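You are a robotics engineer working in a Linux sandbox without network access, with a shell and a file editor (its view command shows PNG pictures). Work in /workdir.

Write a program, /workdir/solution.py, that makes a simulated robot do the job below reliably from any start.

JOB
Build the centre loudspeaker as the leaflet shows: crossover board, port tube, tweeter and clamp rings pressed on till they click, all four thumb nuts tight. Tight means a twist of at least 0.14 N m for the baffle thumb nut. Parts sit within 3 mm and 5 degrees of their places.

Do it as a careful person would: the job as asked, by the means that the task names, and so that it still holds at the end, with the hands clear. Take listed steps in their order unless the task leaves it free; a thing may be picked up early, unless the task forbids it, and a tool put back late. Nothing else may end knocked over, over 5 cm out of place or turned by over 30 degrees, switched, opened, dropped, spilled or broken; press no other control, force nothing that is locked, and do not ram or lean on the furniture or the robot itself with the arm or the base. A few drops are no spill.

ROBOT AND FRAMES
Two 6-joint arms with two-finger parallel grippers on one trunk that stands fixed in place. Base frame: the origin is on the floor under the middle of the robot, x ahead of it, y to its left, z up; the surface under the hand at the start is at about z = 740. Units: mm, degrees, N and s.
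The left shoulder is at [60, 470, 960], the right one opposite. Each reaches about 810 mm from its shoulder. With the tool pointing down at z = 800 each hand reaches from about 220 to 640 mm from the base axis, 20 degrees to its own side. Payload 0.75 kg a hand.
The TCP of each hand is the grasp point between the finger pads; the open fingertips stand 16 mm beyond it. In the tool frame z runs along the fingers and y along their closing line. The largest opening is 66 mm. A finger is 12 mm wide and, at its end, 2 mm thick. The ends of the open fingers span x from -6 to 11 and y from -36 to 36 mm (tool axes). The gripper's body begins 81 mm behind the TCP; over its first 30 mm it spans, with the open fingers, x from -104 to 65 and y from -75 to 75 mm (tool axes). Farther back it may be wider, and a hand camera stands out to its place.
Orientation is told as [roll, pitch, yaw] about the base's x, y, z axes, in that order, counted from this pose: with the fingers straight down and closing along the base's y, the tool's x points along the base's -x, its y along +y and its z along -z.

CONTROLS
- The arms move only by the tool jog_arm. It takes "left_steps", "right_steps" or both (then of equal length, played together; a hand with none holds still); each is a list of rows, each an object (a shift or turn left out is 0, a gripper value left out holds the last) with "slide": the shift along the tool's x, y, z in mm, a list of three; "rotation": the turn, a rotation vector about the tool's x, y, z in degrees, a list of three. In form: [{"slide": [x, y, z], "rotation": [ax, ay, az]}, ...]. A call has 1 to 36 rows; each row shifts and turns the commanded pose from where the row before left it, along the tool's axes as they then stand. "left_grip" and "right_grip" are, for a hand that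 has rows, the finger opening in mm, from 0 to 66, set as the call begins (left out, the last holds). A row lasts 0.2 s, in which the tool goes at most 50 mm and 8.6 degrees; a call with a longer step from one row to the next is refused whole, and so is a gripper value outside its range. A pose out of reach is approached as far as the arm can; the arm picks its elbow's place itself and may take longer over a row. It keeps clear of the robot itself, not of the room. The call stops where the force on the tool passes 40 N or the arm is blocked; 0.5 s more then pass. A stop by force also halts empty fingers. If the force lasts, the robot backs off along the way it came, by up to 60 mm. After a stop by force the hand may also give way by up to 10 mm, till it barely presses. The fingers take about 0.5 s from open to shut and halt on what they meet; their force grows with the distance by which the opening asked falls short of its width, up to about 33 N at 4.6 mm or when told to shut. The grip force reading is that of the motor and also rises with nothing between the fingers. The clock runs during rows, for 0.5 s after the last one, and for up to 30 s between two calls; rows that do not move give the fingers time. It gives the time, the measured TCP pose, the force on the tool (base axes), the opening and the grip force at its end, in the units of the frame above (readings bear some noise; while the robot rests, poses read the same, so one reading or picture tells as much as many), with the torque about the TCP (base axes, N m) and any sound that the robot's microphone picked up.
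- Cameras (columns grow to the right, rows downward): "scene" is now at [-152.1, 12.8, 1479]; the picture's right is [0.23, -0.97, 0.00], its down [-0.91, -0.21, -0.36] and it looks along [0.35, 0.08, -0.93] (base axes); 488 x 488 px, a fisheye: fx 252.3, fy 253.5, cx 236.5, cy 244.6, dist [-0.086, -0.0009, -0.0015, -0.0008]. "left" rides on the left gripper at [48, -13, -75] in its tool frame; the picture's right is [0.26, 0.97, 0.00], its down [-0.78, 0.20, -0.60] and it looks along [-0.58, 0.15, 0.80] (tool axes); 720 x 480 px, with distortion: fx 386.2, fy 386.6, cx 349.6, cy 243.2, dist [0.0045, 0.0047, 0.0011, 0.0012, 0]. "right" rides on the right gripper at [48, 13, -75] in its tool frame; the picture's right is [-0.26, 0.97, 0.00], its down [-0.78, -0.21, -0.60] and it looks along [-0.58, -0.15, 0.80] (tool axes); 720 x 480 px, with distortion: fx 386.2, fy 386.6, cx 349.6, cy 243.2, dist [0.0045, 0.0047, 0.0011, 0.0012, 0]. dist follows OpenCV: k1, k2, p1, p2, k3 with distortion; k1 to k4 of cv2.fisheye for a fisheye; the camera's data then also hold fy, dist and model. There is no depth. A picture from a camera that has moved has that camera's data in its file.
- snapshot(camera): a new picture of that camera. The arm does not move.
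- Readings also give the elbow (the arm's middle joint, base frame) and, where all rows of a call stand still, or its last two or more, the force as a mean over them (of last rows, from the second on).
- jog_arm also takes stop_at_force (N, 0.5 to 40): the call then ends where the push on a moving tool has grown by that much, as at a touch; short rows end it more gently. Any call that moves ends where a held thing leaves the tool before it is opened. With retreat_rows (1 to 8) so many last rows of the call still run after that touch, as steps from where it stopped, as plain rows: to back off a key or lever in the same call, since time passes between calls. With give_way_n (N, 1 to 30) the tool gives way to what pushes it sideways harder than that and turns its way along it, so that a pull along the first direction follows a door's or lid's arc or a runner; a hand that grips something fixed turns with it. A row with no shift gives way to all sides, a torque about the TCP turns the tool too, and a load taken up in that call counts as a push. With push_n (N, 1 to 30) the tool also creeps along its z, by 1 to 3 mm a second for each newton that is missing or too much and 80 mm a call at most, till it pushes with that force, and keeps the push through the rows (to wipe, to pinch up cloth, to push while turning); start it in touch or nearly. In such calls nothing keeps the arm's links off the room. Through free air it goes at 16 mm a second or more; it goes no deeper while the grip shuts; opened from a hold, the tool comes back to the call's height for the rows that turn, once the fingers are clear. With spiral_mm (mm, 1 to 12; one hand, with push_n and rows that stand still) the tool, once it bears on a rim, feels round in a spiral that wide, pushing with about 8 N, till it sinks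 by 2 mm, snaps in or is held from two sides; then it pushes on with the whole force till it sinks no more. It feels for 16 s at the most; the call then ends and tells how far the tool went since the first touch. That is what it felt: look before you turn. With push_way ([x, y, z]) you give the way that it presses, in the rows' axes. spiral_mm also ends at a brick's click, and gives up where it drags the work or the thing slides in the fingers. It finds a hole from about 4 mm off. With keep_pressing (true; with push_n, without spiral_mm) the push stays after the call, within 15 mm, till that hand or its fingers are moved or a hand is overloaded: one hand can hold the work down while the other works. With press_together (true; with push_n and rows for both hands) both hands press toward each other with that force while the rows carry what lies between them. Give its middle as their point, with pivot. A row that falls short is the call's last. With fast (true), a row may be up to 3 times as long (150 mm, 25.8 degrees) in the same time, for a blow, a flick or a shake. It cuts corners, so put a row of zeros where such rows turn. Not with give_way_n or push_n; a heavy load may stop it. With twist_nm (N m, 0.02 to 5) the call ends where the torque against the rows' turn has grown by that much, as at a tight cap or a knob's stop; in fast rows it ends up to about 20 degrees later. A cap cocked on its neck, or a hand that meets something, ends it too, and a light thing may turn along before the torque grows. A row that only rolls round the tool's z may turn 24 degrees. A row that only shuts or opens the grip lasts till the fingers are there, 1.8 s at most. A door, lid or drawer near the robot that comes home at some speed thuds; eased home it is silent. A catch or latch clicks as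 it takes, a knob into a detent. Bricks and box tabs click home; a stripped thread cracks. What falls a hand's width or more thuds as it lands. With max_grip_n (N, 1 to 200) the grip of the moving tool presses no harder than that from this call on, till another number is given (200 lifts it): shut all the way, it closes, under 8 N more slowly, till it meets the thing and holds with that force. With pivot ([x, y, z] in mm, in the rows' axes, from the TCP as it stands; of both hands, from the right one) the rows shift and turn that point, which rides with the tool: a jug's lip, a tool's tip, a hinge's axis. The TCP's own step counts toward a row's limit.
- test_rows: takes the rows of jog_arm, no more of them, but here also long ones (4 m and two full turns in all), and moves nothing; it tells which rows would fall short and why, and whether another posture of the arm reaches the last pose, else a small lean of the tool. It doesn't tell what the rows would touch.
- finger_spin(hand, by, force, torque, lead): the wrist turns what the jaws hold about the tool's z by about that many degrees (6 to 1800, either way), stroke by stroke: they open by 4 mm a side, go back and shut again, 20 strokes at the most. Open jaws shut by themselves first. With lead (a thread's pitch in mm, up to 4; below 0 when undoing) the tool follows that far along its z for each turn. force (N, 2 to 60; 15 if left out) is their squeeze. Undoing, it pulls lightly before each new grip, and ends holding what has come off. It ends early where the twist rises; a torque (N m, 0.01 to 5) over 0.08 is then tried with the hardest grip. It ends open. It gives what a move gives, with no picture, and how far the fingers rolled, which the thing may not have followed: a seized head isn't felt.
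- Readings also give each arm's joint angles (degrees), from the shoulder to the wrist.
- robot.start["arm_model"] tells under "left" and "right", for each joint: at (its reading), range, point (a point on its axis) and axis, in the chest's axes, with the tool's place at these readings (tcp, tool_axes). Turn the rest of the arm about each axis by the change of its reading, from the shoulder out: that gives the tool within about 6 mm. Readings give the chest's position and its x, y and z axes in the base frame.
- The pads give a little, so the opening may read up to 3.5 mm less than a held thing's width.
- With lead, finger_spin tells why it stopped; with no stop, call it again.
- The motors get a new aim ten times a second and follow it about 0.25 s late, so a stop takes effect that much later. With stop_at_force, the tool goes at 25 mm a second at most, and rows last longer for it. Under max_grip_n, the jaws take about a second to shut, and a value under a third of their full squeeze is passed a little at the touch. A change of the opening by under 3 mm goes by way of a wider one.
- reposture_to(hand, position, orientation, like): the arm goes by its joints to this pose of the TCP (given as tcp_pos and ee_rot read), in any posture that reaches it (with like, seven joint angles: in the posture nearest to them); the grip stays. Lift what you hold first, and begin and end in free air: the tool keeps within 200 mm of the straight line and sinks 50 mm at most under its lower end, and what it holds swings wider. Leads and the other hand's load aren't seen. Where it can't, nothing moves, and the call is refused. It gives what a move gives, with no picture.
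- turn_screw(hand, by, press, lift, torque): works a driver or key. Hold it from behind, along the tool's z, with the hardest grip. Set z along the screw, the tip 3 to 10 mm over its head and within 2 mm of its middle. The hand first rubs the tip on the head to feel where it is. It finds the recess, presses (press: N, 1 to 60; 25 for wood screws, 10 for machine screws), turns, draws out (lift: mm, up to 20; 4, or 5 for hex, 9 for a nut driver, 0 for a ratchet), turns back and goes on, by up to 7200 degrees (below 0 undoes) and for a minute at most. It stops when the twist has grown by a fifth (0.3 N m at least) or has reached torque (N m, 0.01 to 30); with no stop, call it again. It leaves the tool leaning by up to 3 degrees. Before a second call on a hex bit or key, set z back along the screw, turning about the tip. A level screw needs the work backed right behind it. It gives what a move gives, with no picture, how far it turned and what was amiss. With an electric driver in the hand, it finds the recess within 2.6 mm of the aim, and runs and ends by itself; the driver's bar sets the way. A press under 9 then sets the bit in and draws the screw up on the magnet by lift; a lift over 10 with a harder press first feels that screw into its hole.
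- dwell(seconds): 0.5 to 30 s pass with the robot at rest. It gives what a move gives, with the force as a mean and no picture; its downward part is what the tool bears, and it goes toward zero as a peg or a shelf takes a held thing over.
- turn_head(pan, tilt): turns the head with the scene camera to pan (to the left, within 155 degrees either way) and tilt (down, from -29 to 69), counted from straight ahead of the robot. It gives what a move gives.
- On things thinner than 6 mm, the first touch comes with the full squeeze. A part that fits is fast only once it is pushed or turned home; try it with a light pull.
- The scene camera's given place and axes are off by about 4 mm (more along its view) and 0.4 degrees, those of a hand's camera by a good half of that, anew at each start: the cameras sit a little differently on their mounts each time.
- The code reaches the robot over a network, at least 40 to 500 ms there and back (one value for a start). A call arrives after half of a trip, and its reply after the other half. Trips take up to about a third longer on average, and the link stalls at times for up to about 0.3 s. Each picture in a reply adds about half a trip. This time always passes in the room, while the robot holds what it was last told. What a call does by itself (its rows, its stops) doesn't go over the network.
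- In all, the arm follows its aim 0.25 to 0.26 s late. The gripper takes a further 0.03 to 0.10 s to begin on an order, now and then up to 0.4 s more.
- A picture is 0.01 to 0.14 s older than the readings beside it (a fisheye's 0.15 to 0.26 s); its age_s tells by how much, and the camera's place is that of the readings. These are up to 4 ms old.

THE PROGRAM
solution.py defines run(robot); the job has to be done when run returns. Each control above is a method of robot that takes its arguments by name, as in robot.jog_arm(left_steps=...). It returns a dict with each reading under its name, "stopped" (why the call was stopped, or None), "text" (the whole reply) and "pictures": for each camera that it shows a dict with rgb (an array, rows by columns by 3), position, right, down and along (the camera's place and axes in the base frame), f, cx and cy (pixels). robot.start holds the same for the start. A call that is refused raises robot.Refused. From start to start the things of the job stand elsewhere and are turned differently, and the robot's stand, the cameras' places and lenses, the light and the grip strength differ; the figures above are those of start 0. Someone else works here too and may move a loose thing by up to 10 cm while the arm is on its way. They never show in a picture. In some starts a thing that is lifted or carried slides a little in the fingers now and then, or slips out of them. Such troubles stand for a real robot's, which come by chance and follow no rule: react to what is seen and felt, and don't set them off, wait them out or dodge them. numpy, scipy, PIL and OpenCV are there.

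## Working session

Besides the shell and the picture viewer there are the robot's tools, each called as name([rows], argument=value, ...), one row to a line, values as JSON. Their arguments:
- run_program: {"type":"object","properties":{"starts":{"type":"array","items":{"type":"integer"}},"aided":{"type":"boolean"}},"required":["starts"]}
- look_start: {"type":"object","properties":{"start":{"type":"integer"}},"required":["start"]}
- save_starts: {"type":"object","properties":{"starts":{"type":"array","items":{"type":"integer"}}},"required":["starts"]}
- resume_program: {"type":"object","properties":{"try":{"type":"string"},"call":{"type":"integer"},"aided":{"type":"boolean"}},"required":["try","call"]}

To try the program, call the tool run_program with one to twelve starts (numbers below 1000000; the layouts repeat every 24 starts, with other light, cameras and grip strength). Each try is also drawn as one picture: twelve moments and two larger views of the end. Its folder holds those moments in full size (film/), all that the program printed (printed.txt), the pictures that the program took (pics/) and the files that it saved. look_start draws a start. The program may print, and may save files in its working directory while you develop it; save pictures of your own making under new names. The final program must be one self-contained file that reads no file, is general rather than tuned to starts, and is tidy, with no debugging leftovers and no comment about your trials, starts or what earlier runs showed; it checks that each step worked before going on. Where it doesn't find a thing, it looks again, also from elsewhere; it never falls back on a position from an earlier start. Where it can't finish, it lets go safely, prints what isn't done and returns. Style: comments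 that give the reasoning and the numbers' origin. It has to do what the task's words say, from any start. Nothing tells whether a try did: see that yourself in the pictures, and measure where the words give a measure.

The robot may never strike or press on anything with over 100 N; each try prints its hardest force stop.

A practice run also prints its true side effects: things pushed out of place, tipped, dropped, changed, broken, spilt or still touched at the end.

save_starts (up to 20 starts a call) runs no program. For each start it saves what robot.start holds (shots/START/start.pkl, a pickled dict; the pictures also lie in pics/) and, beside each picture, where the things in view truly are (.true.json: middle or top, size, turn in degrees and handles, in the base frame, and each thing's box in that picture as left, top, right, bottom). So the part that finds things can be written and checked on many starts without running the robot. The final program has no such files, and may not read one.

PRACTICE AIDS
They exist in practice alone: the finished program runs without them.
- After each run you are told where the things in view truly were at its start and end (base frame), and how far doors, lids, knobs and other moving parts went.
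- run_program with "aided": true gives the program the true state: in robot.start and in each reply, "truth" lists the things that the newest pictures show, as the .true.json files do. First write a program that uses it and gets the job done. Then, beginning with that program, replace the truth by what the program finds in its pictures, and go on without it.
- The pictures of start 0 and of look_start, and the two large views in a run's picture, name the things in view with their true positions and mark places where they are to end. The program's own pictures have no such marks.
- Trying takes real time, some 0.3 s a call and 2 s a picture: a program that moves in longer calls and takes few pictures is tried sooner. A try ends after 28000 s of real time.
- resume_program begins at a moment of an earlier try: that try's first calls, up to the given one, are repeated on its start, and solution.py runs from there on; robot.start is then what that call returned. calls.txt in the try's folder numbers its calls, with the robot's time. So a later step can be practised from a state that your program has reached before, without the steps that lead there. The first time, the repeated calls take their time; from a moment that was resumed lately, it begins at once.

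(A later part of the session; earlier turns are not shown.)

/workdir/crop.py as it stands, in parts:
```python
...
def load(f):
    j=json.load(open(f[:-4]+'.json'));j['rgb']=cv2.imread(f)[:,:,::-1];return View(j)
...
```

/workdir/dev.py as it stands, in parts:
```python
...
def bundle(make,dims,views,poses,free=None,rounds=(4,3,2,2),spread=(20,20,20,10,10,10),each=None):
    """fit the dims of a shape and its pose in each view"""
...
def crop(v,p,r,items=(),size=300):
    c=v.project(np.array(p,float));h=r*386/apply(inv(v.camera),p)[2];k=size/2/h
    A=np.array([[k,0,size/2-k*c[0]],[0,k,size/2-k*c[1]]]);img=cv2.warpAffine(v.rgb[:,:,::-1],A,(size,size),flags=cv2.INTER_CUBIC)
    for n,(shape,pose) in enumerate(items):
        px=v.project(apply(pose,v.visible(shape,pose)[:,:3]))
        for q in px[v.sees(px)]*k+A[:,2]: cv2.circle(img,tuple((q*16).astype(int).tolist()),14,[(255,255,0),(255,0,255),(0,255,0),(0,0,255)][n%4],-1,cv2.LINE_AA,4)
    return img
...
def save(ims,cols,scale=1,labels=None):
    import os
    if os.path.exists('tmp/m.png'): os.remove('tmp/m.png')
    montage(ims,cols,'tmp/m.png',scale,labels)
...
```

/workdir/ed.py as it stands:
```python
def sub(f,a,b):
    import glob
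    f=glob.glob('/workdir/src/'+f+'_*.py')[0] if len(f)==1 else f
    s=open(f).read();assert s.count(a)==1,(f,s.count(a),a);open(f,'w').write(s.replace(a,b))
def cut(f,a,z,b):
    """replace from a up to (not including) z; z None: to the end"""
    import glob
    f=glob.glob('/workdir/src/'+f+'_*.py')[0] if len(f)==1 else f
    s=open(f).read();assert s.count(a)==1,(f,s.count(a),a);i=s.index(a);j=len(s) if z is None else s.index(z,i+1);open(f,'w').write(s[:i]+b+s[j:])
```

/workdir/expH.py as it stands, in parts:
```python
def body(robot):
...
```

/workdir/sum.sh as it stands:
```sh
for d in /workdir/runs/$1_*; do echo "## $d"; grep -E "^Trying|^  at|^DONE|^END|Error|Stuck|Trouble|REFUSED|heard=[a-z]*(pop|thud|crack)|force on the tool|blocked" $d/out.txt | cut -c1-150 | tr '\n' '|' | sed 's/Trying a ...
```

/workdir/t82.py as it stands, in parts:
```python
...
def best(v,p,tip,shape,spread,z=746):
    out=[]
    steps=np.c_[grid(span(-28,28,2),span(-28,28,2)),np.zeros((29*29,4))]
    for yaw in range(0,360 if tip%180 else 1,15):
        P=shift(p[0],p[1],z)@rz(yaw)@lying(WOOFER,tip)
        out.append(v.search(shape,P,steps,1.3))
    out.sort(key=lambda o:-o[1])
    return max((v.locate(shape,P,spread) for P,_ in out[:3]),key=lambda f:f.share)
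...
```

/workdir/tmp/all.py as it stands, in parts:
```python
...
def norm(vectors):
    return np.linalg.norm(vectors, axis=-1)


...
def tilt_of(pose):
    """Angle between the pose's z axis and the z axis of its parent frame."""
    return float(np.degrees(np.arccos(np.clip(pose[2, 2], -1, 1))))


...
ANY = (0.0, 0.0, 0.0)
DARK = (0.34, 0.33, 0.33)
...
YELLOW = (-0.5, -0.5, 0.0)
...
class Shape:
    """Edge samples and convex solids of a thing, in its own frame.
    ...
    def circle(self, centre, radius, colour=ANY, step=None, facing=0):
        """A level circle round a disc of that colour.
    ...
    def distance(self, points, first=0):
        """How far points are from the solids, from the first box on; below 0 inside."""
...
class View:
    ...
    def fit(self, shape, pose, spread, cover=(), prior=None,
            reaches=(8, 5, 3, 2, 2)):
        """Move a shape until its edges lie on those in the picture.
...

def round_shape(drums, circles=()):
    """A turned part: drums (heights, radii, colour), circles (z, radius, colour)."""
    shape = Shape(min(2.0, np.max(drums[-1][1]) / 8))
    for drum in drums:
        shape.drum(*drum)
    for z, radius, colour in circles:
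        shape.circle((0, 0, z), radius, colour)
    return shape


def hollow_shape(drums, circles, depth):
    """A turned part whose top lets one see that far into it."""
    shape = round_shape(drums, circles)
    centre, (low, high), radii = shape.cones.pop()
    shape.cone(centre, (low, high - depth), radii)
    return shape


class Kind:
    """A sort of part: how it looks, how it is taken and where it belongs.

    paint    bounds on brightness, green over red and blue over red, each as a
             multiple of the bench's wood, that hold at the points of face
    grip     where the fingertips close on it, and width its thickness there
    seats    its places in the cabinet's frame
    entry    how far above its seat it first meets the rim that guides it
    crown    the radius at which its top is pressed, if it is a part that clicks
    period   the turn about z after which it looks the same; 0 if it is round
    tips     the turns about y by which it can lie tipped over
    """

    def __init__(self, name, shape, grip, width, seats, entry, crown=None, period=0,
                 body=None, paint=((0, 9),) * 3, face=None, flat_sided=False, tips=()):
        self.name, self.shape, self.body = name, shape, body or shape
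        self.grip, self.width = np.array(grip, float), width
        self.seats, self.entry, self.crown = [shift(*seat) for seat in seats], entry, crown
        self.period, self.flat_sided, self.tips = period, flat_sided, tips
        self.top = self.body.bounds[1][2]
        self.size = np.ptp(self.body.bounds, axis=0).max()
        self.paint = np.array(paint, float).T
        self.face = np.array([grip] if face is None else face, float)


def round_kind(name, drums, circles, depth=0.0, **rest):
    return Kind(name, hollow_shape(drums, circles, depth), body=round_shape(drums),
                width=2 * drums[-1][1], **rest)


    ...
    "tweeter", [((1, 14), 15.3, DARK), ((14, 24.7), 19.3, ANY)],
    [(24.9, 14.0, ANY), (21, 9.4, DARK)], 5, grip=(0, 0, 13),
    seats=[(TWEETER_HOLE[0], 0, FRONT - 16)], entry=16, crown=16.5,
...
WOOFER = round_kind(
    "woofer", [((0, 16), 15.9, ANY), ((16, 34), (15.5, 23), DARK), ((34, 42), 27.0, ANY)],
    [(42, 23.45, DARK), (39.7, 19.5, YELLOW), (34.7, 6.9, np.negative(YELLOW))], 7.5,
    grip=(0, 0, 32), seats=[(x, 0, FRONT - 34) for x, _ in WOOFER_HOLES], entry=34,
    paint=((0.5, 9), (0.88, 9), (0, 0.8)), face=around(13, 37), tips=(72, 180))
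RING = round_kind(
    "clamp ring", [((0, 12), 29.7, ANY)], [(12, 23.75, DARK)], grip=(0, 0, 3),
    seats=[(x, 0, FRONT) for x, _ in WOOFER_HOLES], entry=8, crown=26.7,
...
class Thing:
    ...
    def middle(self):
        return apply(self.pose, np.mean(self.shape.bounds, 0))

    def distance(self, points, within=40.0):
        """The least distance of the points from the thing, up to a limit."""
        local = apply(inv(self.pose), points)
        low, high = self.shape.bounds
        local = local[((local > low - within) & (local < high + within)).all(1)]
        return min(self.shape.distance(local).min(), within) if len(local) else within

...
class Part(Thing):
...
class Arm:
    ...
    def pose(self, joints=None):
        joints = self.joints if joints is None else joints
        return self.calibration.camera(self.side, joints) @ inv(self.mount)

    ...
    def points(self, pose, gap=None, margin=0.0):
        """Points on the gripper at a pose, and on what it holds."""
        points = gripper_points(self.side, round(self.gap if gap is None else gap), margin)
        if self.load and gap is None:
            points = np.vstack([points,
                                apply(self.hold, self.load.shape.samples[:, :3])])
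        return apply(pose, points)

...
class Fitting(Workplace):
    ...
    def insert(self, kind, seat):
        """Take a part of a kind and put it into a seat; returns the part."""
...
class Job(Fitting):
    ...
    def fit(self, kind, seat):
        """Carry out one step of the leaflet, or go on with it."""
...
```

View /workdir/tmp/m.png

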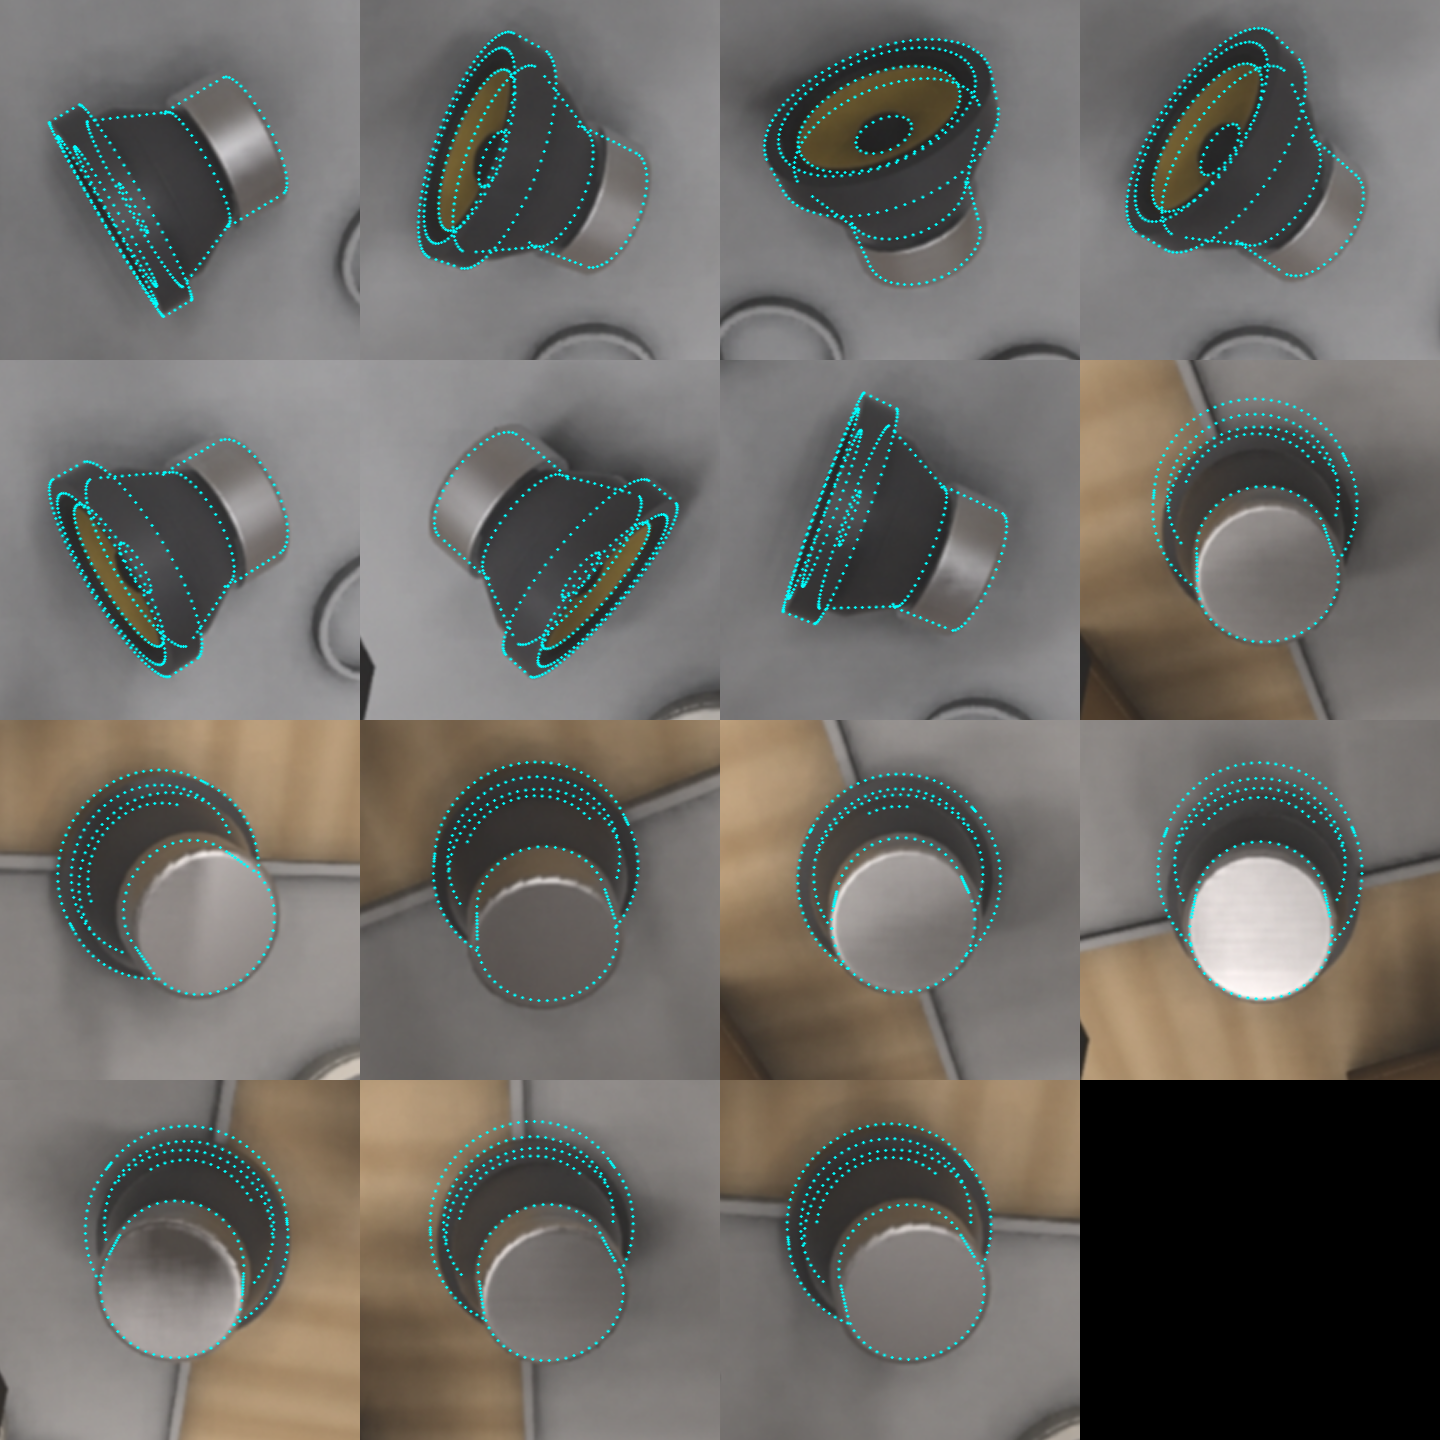

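```bash
cd /workdir && export OMP_NUM_THREADS=1 && cat ed.py expF.py expG.py expH.py build.py harness.py; grep -n "bore\|hollow" src/*
```

```text
def sub(f,a,b):
    import glob
    f=glob.glob('/workdir/src/'+f+'_*.py')[0] if len(f)==1 else f
    s=open(f).read();assert s.count(a)==1,(f,s.count(a),a);open(f,'w').write(s.replace(a,b))
def cut(f,a,z,b):
    """replace from a up to (not including) z; z None: to the end"""
    import glob
    f=glob.glob('/workdir/src/'+f+'_*.py')[0] if len(f)==1 else f
    s=open(f).read();assert s.count(a)==1,(f,s.count(a),a);i=s.index(a);j=len(s) if z is None else s.index(z,i+1);open(f,'w').write(s[:i]+b+s[j:])
def body(robot):
    job=restore()
    if not job: job=Job(robot);prepare(job)
    elif not job.world.fitted() and job.strain(place_of(job.cabinet.pose)[None])[0]>20: persist(job,job.draw_near)
    build(job,[(k,s) for k in KINDS for s in k.seats][len(job.world.fitted()):]);print('DONE');job.use(None)
FORCED=2
def body(robot):
    job=restore()
    if not job: job=Job(robot);prepare(job)
    elif not job.world.fitted() and job.strain(place_of(job.cabinet.pose)[None])[0]>20: persist(job,job.draw_near)
    build(job,[(k,s) for k in KINDS for s in k.seats][len(job.world.fitted()):]);print('DONE');job.use(None)
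def body(robot):
    job=restore()
    job.world.trays[0].shape=tray_shape(135,125,NESTS);job.world.trays[0].pose=shift(3)@job.world.trays[0].pose
    persist(job,job.insert,NUT,NUT.seats[3]);rel(job,'nut')
    for K in (WOOFER,RING):
        p=max(job.world.loose(K),key=lambda p:distances(p.middle).min())
        for _ in range(2):
            try: print('FETCH',p.name,p.middle.round(),job.fetch(p),p.middle.round(),N());break
            except Lost as e: print(e);job.find_again(p);p=max(job.world.loose(K),key=lambda p:distances(p.middle).min())
    print('DONE');job.use(None)
"""build.py EXP [RUN CHECKPOINT] -> solution.py ; build.py final"""
import glob,sys,pickle,base64,zlib
src=''.join(open(f).read() for f in sorted(glob.glob('/workdir/src/[a-y]_*.py')))
if sys.argv[1]=='final': src=''.join(l for l in (src+open('/workdir/src/z_run.py').read()).splitlines(True) if '#DBG' not in l)
else:
    state=''
    if len(sys.argv)>2:
        L=pickle.load(open(f'/workdir/runs/{sys.argv[2]}/log.pkl','rb'));off=int(open(f'/workdir/runs/{sys.argv[2]}/calls.txt').readlines()[-1].split()[0])-len(L['log'])+1
        c=[c for c in L['check'] if sys.argv[3] in (c[0],str(c[1]))][0]
        state=base64.b64encode(zlib.compress(c[2])).decode();print('call',c[1]+off)
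    src+=open('/workdir/harness.py').read()+open(sys.argv[1]).read()+'\nSTATE=%r\n'%state
compile(src,'solution.py','exec');open('/workdir/solution.py','w').write(src)
def wrap(a,p=360.0): return (a+p/2)%p-p/2
# ---- development harness (not part of the final program) ----
import pickle as _pk, io as _io, sys as _sys, time as _time, traceback as _tb, contextlib as _cl, base64 as _b64, zlib as _zl, os as _os
np.set_printoptions(suppress=True,linewidth=200,precision=2)
class Rec:
    def __init__(s,robot):
        s._r=robot;s.start=robot.start;s.Refused=robot.Refused;s.log=[('start',{},s._slim(robot.start))];s.truth=[];s._t(robot.start)
    def _slim(s,r):
        r=dict(r);r['pictures']={k:{**p,'rgb':None} for k,p in r.get('pictures',{}).items()};return r
    def _t(s,r):
        if r.get('truth'): s.truth=r['truth']
    def __getattr__(s,n):
        f=getattr(s._r,n)
        def call(**kw):
            try: r=f(**kw)
            except s.Refused as e: s.log.append((n,kw,{'refused':str(e)}));print('REFUSED',e);raise
            s.log.append((n,kw,s._slim(r)));s._t(r)
            if r.get('stopped') or r.get('heard'): print('  [%d] %s stopped=%s heard=%s'%(len(s.log)-1,n,str(r.get('stopped'))[:110],r.get('heard')))
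            return r
        return call
def N(): return len(REC.log)-1
_BLANK=np.zeros((480,720,3),np.uint8)
class _P(_pk.Pickler):
    def persistent_id(s,o):
        if isinstance(o,Rec): return 'ROBOT'
        if isinstance(o,np.ndarray) and o.ndim==3 and o.size>5e5: return '_BLANK'
        return _NAMED.get(id(o))
class _U(_pk.Unpickler):
    def persistent_load(s,k): return REC if k=='ROBOT' else globals()[k]
def checkpoint(obj,name):
    global _NAMED
    _NAMED={id(v):k for k,v in globals().items() if not k.startswith('_') and k!='REC' and ((isinstance(v,type) and v.__module__==Rec.__module__) or (k.isupper() and type(v).__module__==Rec.__module__))}
    b=_io.BytesIO();_P(b).dump(obj);CHECK.append((name,N(),b.getvalue()));print('== checkpoint',name,'call',N(),'real %.0f'%(_time.time()-_T0))
def restore():
    b=_U(_io.BytesIO(_zl.decompress(_b64.b64decode(STATE)))).load() if STATE else None
    for p in b.world.parts() if b else (): p.shape=p.kind.body;p.__dict__={'missed':False,'twists':[],'turns':0.0,**p.__dict__}
    Shape.bore=0.0
    return b
CHECK=[];FITS=[]
def _spy(name):
    f=getattr(View,name);depth=_spy.depth
    def g(s,shape,*a,**k):
        depth[0]+=1
        try: r=f(s,shape,*a,**k)
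        finally: depth[0]-=1
        if not depth[0] and hasattr(s,'_n'):
            px=s.project(apply(r.pose,s.visible(shape,r.pose,k.get('cover',a[2] if len(a)>2 and name!='scan' else ()))[:,:3]));FITS.append((s._n,px[s.sees(px)].astype(np.float16),r.share,r.count,r.pose))
        return r
    setattr(View,name,g)
_spy.depth=[0]
for _n in ('fit','locate','scan'): _spy(_n)
_vi=View.__init__
def _vinit(s,*a,**k): _vi(s,*a,**k);s._n=N()
View.__init__=_vinit
LOOKS=[];_al=Arm.look
def _look(s):
    v=_al(s);LOOKS.append(dict(n=N(),camera=v.camera,mount=s.mount,gap=s.gap,side=s.side));return v
Arm.look=_look
def run(robot):
    global REC,_T0
    cv2.setNumThreads(1)
    REC=Rec(robot);_T0=_time.time();fake=getattr(robot,'fake',0)==1
    try:
        with (_cl.nullcontext() if fake else _cl.redirect_stdout(open('out.txt','w',buffering=1))):
            try: body(REC)
            except Exception: print(_tb.format_exc())
            import resource;print('END calls',N(),'MB',resource.getrusage(0).ru_maxrss//1024,'real %.0f cpu %.0f'%(_time.time()-_T0,_time.process_time()))
    finally:
        if not fake: _pk.dump(dict(log=REC.log,check=CHECK,fits=FITS,looks=LOOKS,moves=MOVES),open('log.pkl','wb'))
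TRUE={}
def _t(s,r):
    if r.get('truth'):
        s.truth=r['truth']
        for t in r['truth']:
            if 'centre' in t:
                L=TRUE.setdefault(t['name'],[]);L[:]=[o for o in L if norm(np.subtract(o['centre'],t['centre']))>8]+[t]
Rec._t=_t
def report(b):
    for p in b.world.parts():
        T=[t for n,L in TRUE.items() if p.name in n and (p.kind is not BAFFLE or 'front' in n) for t in L]
        t=min(T,key=lambda t:norm(t['centre']-p.middle),default=None)
        print('  %-16s'%p.name,p.middle.round(),'tilt %.0f'%tilt_of(p.pose),t and ('err',(p.middle-t['centre']).round(1),t['tilt'],p.kind.period and round(wrap(heading(p.pose[:,0])-t['yaw'],p.kind.period),1)))
def rel(b,name):
    T=REC.truth;c=[t for t in T if 'cabinet' in t['name']] or TRUE['speaker cabinet'][-1:]
    C=flat_pose(*c[0]['centre'][:2],740,c[0]['yaw'])@shift(6,0,0)
    print('  TRUE',name,[(apply(inv(C),t['centre']).round(1).tolist(),np.subtract(t['foot_top_z'],740).tolist(),t['tilt'],round(wrap(t['yaw']-c[0]['yaw']))) for t in T if name in t['name'] and abs(apply(inv(C),t['centre'])[1])<60 and abs(apply(inv(C),t['centre'])[0])<150])
MOVES=[];_af=Arm.follow;_aj=Arm.jog
def _jog(s,aims,*a,**k):
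    s._sent=aims[-1].copy() if len(aims) else None;return _aj(s,aims,*a,**k)
def _follow(s,path,*a,**k):
    m=dict(side=s.side,q0=s.joints.copy(),a0=s.aim.copy(),goal=path[-1].copy(),rows=len(path),k=k,load=s.load and s.load.name);r=_af(s,path,*a,**k)
    m.update(n=N(),sent=s._sent,q=s.joints.copy(),f=r[s.side+'_force'],m=r[s.side+'_moment']);MOVES.append(m);return r
Arm.follow=_follow;Arm.jog=_jog
src/b_shapes.py:30:        self.bore = 0.0  # the radius of an upright hole through its middle
src/b_shapes.py:154:        if self.bore:
src/b_shapes.py:156:            hidden &= norm(np.array(ends)[..., :2]).max(0) > self.bore - grow
src/f_parts.py:65:    shape.boxes[0][1, 2] = TRAY_FLOOR  # the outline is the rim's, but the tray is hollow
src/f_parts.py:153:def hollow_shape(drums, circles, depth):
src/f_parts.py:187:    return Kind(name, hollow_shape(drums, circles, depth), body=round_shape(drums),
src/f_parts.py:235:RING.body.bore = 23.75
```

```bash
cd /workdir && cat replay.py t25.py t38.py; cat s2.sh; ls -la tmp/*.pkl
```

```text
"""replay.py RUN [file]: run a program offline on the recorded replies"""
import sys,pickle,cv2,numpy as np
import glob
def loadrun(run):
    L=pickle.load(open(f'/workdir/runs/{run}/log.pkl','rb'));F=sorted(glob.glob(f'/workdir/runs/{run}/pics/*.png'),key=lambda f:int(f.split('/')[-1].split('_')[0]))
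    P=[p for n,k,r in L['log'][1:] for p in r.get('pictures',{}).values()]
    for p,f in zip(P,F[len(F)-len(P):]): p['file']=f
    for k,p in L['log'][0][2]['pictures'].items(): p['file']=[f for f in F[:len(F)-len(P)] if k in f][-1]
    return L
class Done(BaseException):pass
class Fake:
    fake=1
    class Refused(Exception):pass
    def __init__(s,run,stop=None):
        s.log=loadrun(run)['log'];s.i=0;s.start=s.fat(s.log[0][2]);s.stop=stop
    def fat(s,r): return {**r,'pictures':{k:{**p,'rgb':cv2.imread(p['file'])[:,:,::-1].copy()} for k,p in r['pictures'].items()}}
    def __getattr__(s,n):
        def call(**kw):
            s.i+=1
            if s.i>=len(s.log) or s.log[s.i][0]!=n or s.i==s.stop: raise Done(s.i,n)
            if 'refused' in s.log[s.i][2]: raise s.Refused(s.log[s.i][2]['refused'])
            return s.fat(s.log[s.i][2])
        return call
if __name__=='__main__':
    f=sys.argv[2] if len(sys.argv)>2 else f'/workdir/runs/{sys.argv[1]}/solution.py'
    exec(compile(open(f).read(),f,'exec'))
    try: run(Fake(sys.argv[1]))
    except Done as e: print('replay ended',e)
from dev import *
LAY=pickle.load(open('tmp/layouts.pkl','rb'));NM={'board':BOARD,'brace':BRACE,'pad':PAD,'nut':NUT,'tweeter':TWEETER,'tube':TUBE,'woofer':WOOFER,'ring':RING,'front':BAFFLE}
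class Rb: pass
def make(st,cls):
    r=Rb();r.start=pickle.load(open(f'shots/{st}/start.pkl','rb'));b=cls(r);T=LAY[st];g=lambda n:[t for t in T if n in t['name']];P=lambda t,a=0:flat_pose(*t['centre'][:2],740,t['yaw']+a);W=b.world
    pan=P(g('panel')[0],90) if g('panel') else P(g('front')[0])@shift(0,-75);dr=P(g('driver')[0],90) if g('driver') else shift(round((pan[0,3]-430)/50)*50+420,round((pan[1,3]-395)/50)*50-240,740)
    W.trays=[Thing('d',tray_shape(135,125,NESTS),dr),Thing('p',tray_shape(150,140,bars=BARS),pan)];b.cabinet=Thing('cab',CABINET,truecab(T));W.edge=shift(round((dr[0,3]-420)/50)*50+230,0,740)
    W.things=W.trays+[b.cabinet,Thing('l',leaflet_shape(),shift(W.edge[0,3]+460,pan[1,3]-330,740))]+[Part(K,tpose(t)@shift(z=4*(20<t['tilt']<160))@lying(K,min((0,*K.tips),key=lambda a:abs(a-t['tilt'])))) for n,K in NM.items() for t in g(n) if 'foot_top_z' in t];b.world.edge
    for a in b.arms:a.sample.free=clear_of_fingers(a.sample,a.mount,66)
    return b
if __name__=='__main__':
  for st in range(24):
    b=make(st,Workplace);t0=time.time();p=b.plan_slide();t1=time.time()
    try: arm,tool,n=b.wall_grasp(p);w=(arm.side,n,len(p),apply(inv(b.cabinet.pose)@tool,TIP)[:2].round(),round(180-tilt_of(tool)))
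    except Trouble: w=None
    print(st,'e%d'%b.world.edge[0,3],p[0].round(),p[-1].round(),'strain %.1f'%b.strain(p[-1:])[0],distances(placed(p[-1:],STUDS)).min(0).max().round(),'way',b.in_the_way(p).any(0).sum(),*w or '-','%.1f'%(t1-t0),end=' ')
    b.cabinet.pose=pose_of(p[-1]);b.world.things=[t for t in b.world.things if not isinstance(t,Part) or t.kind in(BAFFLE,BRACE)]
    for K in (BOARD,BRACE,BAFFLE):
        part=(b.world.parts(K) or [Part(K,shift(0,0,0))])[0];L=grasps(b.arms,part,b.cabinet.pose@K.seats[0],ROOM_TO_LEAVE);pr=best_pair(grasps(b.arms,part,part.pose,ROOM_TO_TAKE) if K is not BOARD else L,L)
        print(pr and '%s%d/%.0f'%(pr[1].arm.side[0],round(180-tilt_of(pr[1].tool)),pr[1].cost),end=' ')
    print()
"""dry planning on all layouts"""
import sys,dev,builtins,time
from dev import *
from t25 import make
G=Job.__init__.__globals__;G['N']=lambda:0
class Dry(Job):
    def pick(s,part,g): s.ev.append('%s%d'%(g.arm.side[0],round(180-tilt_of(g.tool))))
    def carry(s,part,ways):
        for take,pose,gap in ways:
            s.ev.append('[%s %s%d%s]'%(part.name.split()[-1],take.arm.side[0],round(180-tilt_of(take.tool)),'' if part.upright else ' %d>%d'%(tilt_of(part.pose),round(tilt_of(pose)))));part.pose=pose;return True
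        return False
    def slide(s,path): a,t,n=s.wall_grasp(path);s.cabinet.pose=pose_of(path[n-1]);s.ev.append('slide')
    def measure_cabinet(s): pass
    def recheck(s,p): pass
    def watch(s,*a): pass
    def find_again(s,p): s.ev.append('RAKE')
    def use(s,a): return a
def go(st):
    b=make(st,Dry);b.ev=[];b.world.cabinet=b.cabinet;t0=time.time()
    for a in b.arms: a.travel=a.glide=a.creep=lambda *x,**k:None
    try: b.draw_near()
    except Trouble as e: b.ev.append('!!'+str(e))
    b.ev.append('s%.0f'%b.strain(place_of(b.cabinet.pose)[None])[0])
    for K in KINDS:
        for seat in K.seats[:len(b.world.parts(K))]:
            try: part,take,leave=b.choose(K,seat)
            except Stuck as e: b.ev.append('!!!%s %s'%(e,[p.middle.round()[:2].tolist() for p in b.world.loose(K)]));continue
            aim=inv(b.cabinet.pose)@leave.tool@inv(take.tool)@part.pose
            b.ev.append(K.name.split()[-1][:3]+('/%d'%round(tilt_of(aim)) if K is PAD else '')+':%s%d'%(take.arm.side[0],round(180-tilt_of(take.tool))));part.seat=seat;part.pose=b.cabinet.pose@seat
    return '%d %s %.0fs'%(st,' '.join(e for e in b.ev[b.ev.index('slide')+1 if 'slide' in b.ev else 0:] if ':' not in e),time.time()-t0)
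if __name__=='__main__':
    G['print']=lambda *a,**k:None
    from multiprocessing import Pool
    for l in Pool(2).imap(go,[int(a) for a in sys.argv[1:]] or range(24)): builtins.print(l,flush=True)
sh /workdir/sum.sh $1 ${2:-600} | grep -v "^$" | sed 's/END calls//; s/MB.*//' | paste -sd' ' | sed 's/## .workdir.runs./\n/g'
-rw-r--r-- 1 agent agent 77600048 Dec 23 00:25 tmp/braces.pkl
-rw-r--r-- 1 agent agent   162562 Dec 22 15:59 tmp/cal_0.pkl
-rw-r--r-- 1 agent agent   162562 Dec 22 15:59 tmp/cal_6.pkl
-rw-r--r-- 1 agent agent   209780 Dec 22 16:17 tmp/close.pkl
-rw-r--r-- 1 agent agent    74592 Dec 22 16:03 tmp/layouts.pkl
-rw-r--r-- 1 agent agent  1281424 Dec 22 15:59 tmp/lin.pkl
-rw-r--r-- 1 agent agent  8579780 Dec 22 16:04 tmp/scenes.pkl
-rw-r--r-- 1 agent agent 41503449 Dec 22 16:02 tmp/views0.pkl
-rw-r--r-- 1 agent agent 41503149 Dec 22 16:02 tmp/views1.pkl
-rw-r--r-- 1 agent agent 41502997 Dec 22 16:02 tmp/views10.pkl
-rw-r--r-- 1 agent agent 41503613 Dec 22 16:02 tmp/views11.pkl
-rw-r--r-- 1 agent agent 41503006 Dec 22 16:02 tmp/views2.pkl
-rw-r--r-- 1 agent agent 41503006 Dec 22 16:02 tmp/views3.pkl
-rw-r--r-- 1 agent agent 41502800 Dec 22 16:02 tmp/views4.pkl
-rw-r--r-- 1 agent agent 41503149 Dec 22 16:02 tmp/views5.pkl
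-rw-r--r-- 1 agent agent 41503308 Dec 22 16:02 tmp/views6.pkl
-rw-r--r-- 1 agent agent 41502717 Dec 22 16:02 tmp/views7.pkl
-rw-r--r-- 1 agent agent 41503573 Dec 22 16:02 tmp/views8.pkl
-rw-r--r-- 1 agent agent 41502987 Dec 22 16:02 tmp/views9.pkl
-rw-r--r-- 1 agent agent     2538 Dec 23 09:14 tmp/wp.pkl
```

```bash
cd /workdir && export OMP_NUM_THREADS=1 && cat > tmp/e.py <<'EOF'
import sys;sys.path.insert(0,'/workdir')
from ed import *
sub('b','''        self.bore = 0.0  # the radius of an upright hole through its middle
''','''        self.hole = None  # one down its middle: its radius and the height of its bottom
''')
sub('b','''        if self.bore:
            ends = [points + way * (z - points[:, 2:]) / way[:, 2:] for *_, z in self.bounds]
            hidden &= norm(np.array(ends)[..., :2]).max(0) > self.bore - grow
''','''        if self.hole:
            radius, bottom = self.hole
            ends = np.array([points + way * np.clip((z - points[:, 2:]) / way[:, 2:], 0, 1)
                             for *_, z in self.bounds])
            hidden &= ((norm(ends[..., :2]) > radius - grow) | (ends[..., 2] < bottom)).any(0)
''')
cut('f','def round_shape(','class Kind:','''def round_shape(drums, circles=(), hole=None):
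    """A turned part: drums (heights, radii, colour), circles (z, radius, colour)."""
    shape = Shape(min(2.0, np.max(drums[-1][1]) / 8))
    for drum in drums:
        shape.drum(*drum)
    # The corner in which a drum meets a wider one is never part of the silhouette.
    beside = shape.samples[:, :3] + 0.2 * shape.samples[:, 6:9]
    shape.samples = shape.samples[shape.distance(beside) > 0]
    for z, radius, colour in circles:
        shape.circle((0, 0, z), radius, colour)
    shape.hole = hole
    return shape


''')
sub('f','''def round_kind(name, drums, circles, depth=0.0, **rest):
    return Kind(name, hollow_shape(drums, circles, depth), body=round_shape(drums),
''','''def round_kind(name, drums, circles, hole=None, **rest):
    return Kind(name, round_shape(drums, circles, hole), body=round_shape(drums, (), hole),
''')
sub('f','(21, 9.4, DARK)], 5, grip','(21, 9.4, DARK)], hole=(14, 20), grip')
sub('f','np.negative(YELLOW))], 7.5,\n    grip=(0, 0, 32), seats','np.negative(YELLOW))],\n    hole=(23.45, 34), grip=(0, 0, 32), seats')
sub('f','RING.body.bore = 23.75\n','')
sub('f','[(12, 23.75, DARK)], grip','[(12, 23.75, DARK)], hole=(23.75, -1), grip')
sub('harness.py','    Shape.bore=0.0\n','    Shape.hole=None\n')
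EOF
python3 tmp/e.py && cat > t83.py <<'EOF'
from t82 import *
R=pickle.load(open('tmp/wp.pkl','rb'))
def make(z0,rm,zm,rn,rb,zf,re):
    return round_shape([((z0,zm),rm,ANY),((zm,zf),(rn,rb),DARK),((zf,42),27.0,ANY)],[(42, 23.45, DARK), (39.7, 19.5, YELLOW), (34.7, 6.9, np.negative(YELLOW)),(z0,re,ANY),(zm,rm,ANY)],(23.45,34))
D=dict(z0=0,rm=15.9,zm=14.5,rn=14.8,rb=23,zf=34,re=15.5)
D,P=bundle(make,D,A+B,R['A']+R['B'],rounds=(4,4,3,3,2,2,2))
sh=make(**D);ims=[]
for v,p in zip(A+B,P):
    f=v.fit(sh,p,(3,3,5,6,6,5),reaches=(2,2));print('%.2f'%f.share,f.count,round(tilt_of(f.pose),1),Part(WOOFER,f.pose).middle.round())
    ims.append(crop(v,Part(WOOFER,f.pose).middle,45,[(sh,f.pose)],360))
save(ims,4)
EOF
python3 t83.py
```

```text
z0=-0.57(0.08) rm=16.97(0.03) zm=13.26(0.07) rn=14.52(0.10) rb=26.16(0.12) zf=33.85(0.05) re=16.76(0.04) median px 0.27
0.80 238 75.7 [ 491. -218.  769.]
0.75 259 75.3 [ 492. -219.  769.]
0.80 288 75.2 [ 492. -218.  770.]
0.76 271 75.2 [ 492. -218.  769.]
0.74 250 75.5 [ 490. -215.  770.]
0.71 239 75.4 [ 487. -215.  768.]
0.82 247 75.6 [ 492. -220.  768.]
0.67 142 172.8 [ 458. -177.  775.]
0.77 165 174.5 [ 451. -165.  775.]
0.71 151 176.3 [ 458. -171.  774.]
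0.71 153 174.6 [ 457. -177.  777.]
0.73 155 179.0 [ 451. -179.  774.]
0.80 169 173.1 [ 450. -172.  776.]
0.67 144 171.6 [ 461. -175.  780.]
0.76 161 175.2 [ 454. -168.  775.]
```

View /workdir/tmp/m.png

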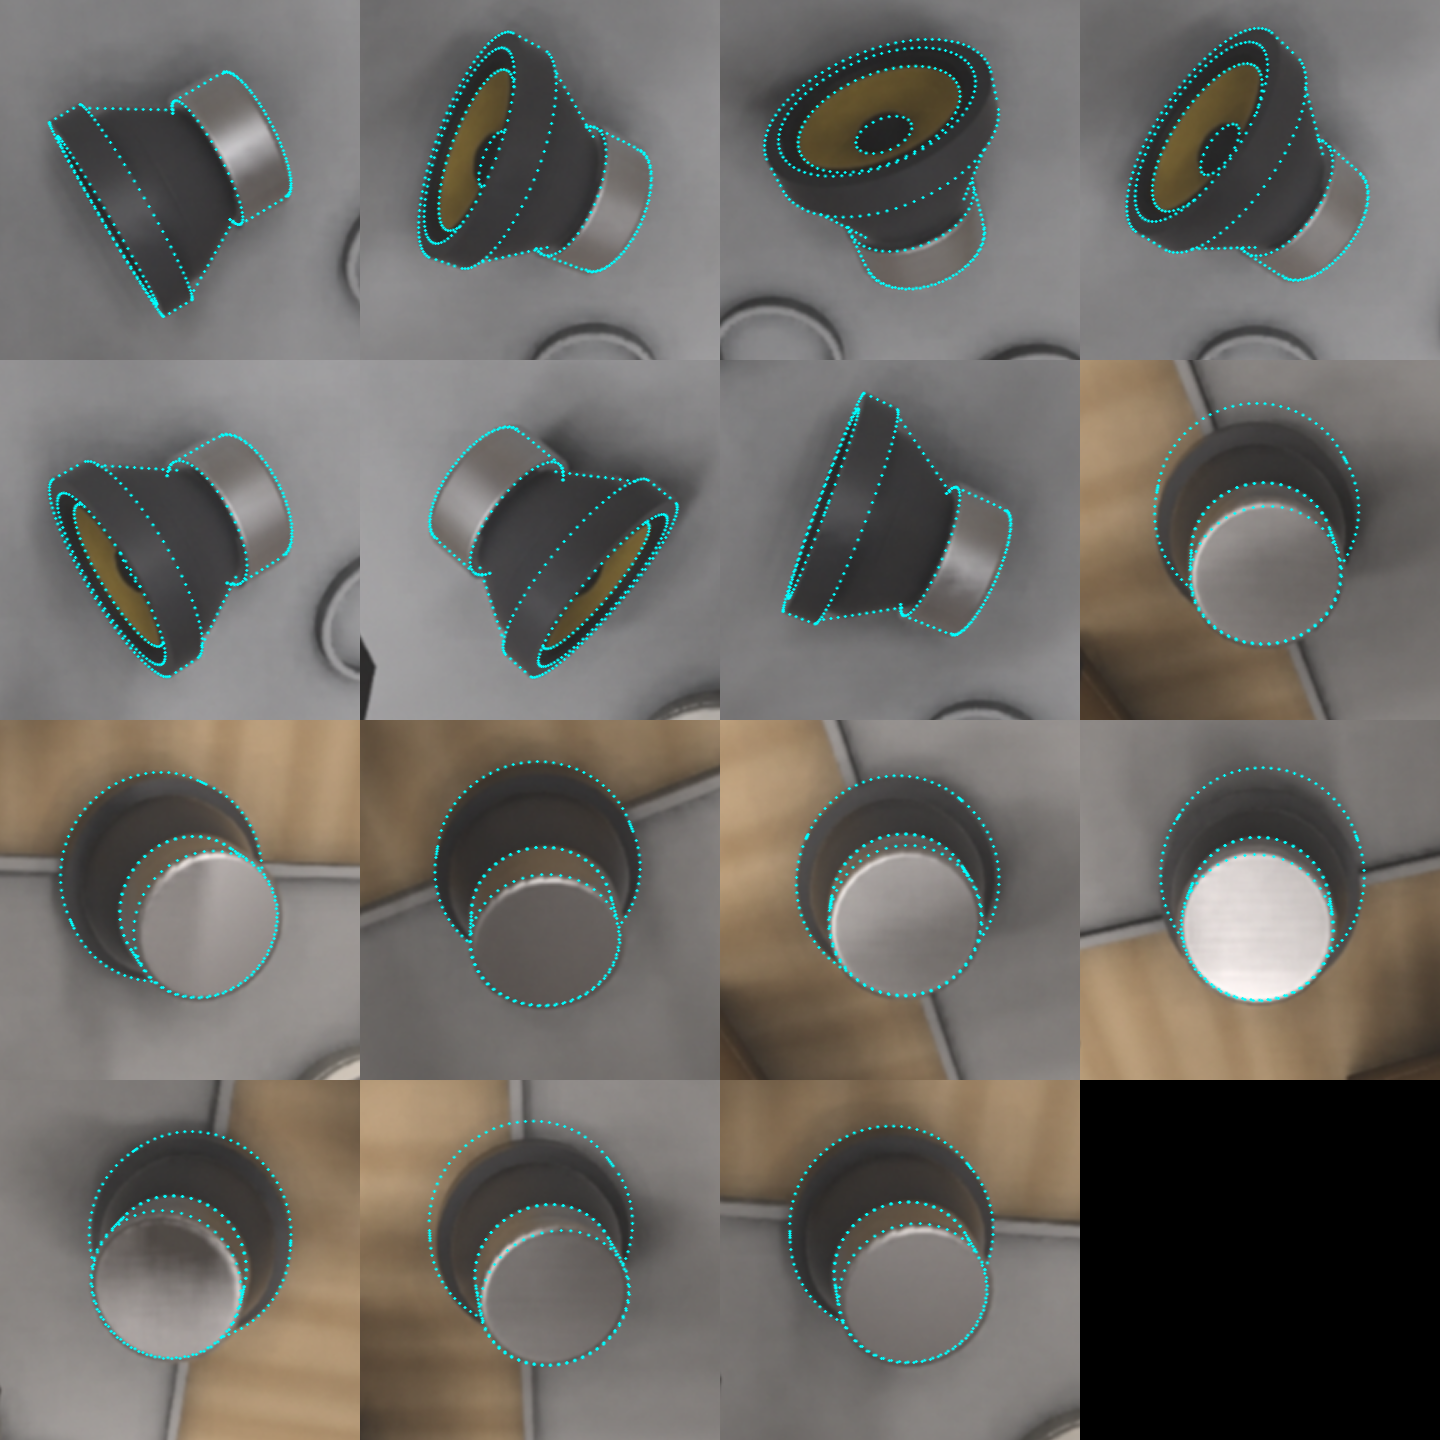

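```bash
cd /workdir && export OMP_NUM_THREADS=1 && cat > tmp/e.py <<'EOF'
import sys;sys.path.insert(0,'/workdir')
from ed import *
sub('f','''    # The corner in which a drum meets a wider one is never part of the silhouette.
    beside = shape.samples[:, :3] + 0.2 * shape.samples[:, 6:9]
    shape.samples = shape.samples[shape.distance(beside) > 0]
''','''    # The end of a drum that the next one covers is never part of the silhouette.
    beyond = shape.samples[:, :3] + shape.samples[:, 6:9] * (-0.3, -0.3, 0.1)
    shape.samples = shape.samples[shape.distance(beyond) > 0]
''')
EOF
python3 tmp/e.py && cat > t83.py <<'EOF'
from t82 import *
R=pickle.load(open('tmp/wp.pkl','rb'))
def make(z0,rm,zm,rn,rb,zs,zf,re):
    return round_shape([((z0,zm),rm,ANY),((zm,zs),(rn,rb),DARK),((zs,zf),rb,DARK),((zf,42),27.0,ANY)],[(42, 23.45, DARK), (39.7, 19.5, YELLOW), (34.7, 6.9, np.negative(YELLOW)),(z0,re,ANY),(zm,rm,ANY)],(23.45,34))
D=dict(z0=0,rm=17,zm=13.5,rn=14.8,rb=22.8,zs=28,zf=34,re=16.6)
P=R['A']+[best(v,(450,-171,771),180,make(**D),(3,3,5,6,6,5),750).pose for v in B]
D,P=bundle(make,D,A+B,P,rounds=(4,4,3,3,2,2,2))
sh=make(**D);ims=[]
for v,p in zip(A+B,P):
    f=v.fit(sh,p,(3,3,5,6,6,5),reaches=(2,2));print('%.2f'%f.share,f.count,round(tilt_of(f.pose),1),Part(WOOFER,f.pose).middle.round(),f.pose[:3,2])
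    ims.append(crop(v,Part(WOOFER,f.pose).middle,45,[(sh,f.pose)],300))
save(ims,5)
EOF
python3 t83.py
```

```text
z0=0.31(0.07) rm=17.88(0.02) zm=13.92(0.06) rn=14.66(0.11) rb=22.42(0.10) zs=27.14(0.25) zf=33.93(0.05) re=17.62(0.04) median px 0.23
0.87 265 75.6 [ 491. -218.  770.] [-0.81 -0.53  0.25]
0.84 287 75.3 [ 492. -219.  770.] [-0.81 -0.52  0.25]
0.88 315 75.1 [ 492. -218.  769.] [-0.81 -0.52  0.26]
0.83 293 75.3 [ 492. -218.  769.] [-0.81 -0.52  0.25]
0.84 280 75.4 [ 490. -215.  770.] [-0.81 -0.53  0.25]
0.82 267 75.4 [ 488. -215.  769.] [-0.81 -0.53  0.25]
0.89 273 75.6 [ 492. -220.  769.] [-0.82 -0.52  0.25]
0.87 193 173.6 [ 455. -177.  772.] [ 0.02  0.11 -0.99]
0.88 196 174.5 [ 451. -166.  776.] [ 0.03  0.09 -1.  ]
0.93 211 174.3 [ 458. -172.  775.] [ 0.02  0.1  -1.  ]
0.85 190 173.7 [ 456. -177.  772.] [ 0.02  0.11 -0.99]
0.72 161 177.0 [ 452. -176.  768.] [ 0.05 -0.01 -1.  ]
0.82 184 173.7 [ 452. -172.  770.] [ 0.01  0.11 -0.99]
0.88 196 174.0 [ 457. -176.  774.] [ 0.02  0.1  -0.99]
0.93 209 174.4 [ 454. -168.  775.] [ 0.03  0.09 -1.  ]
```

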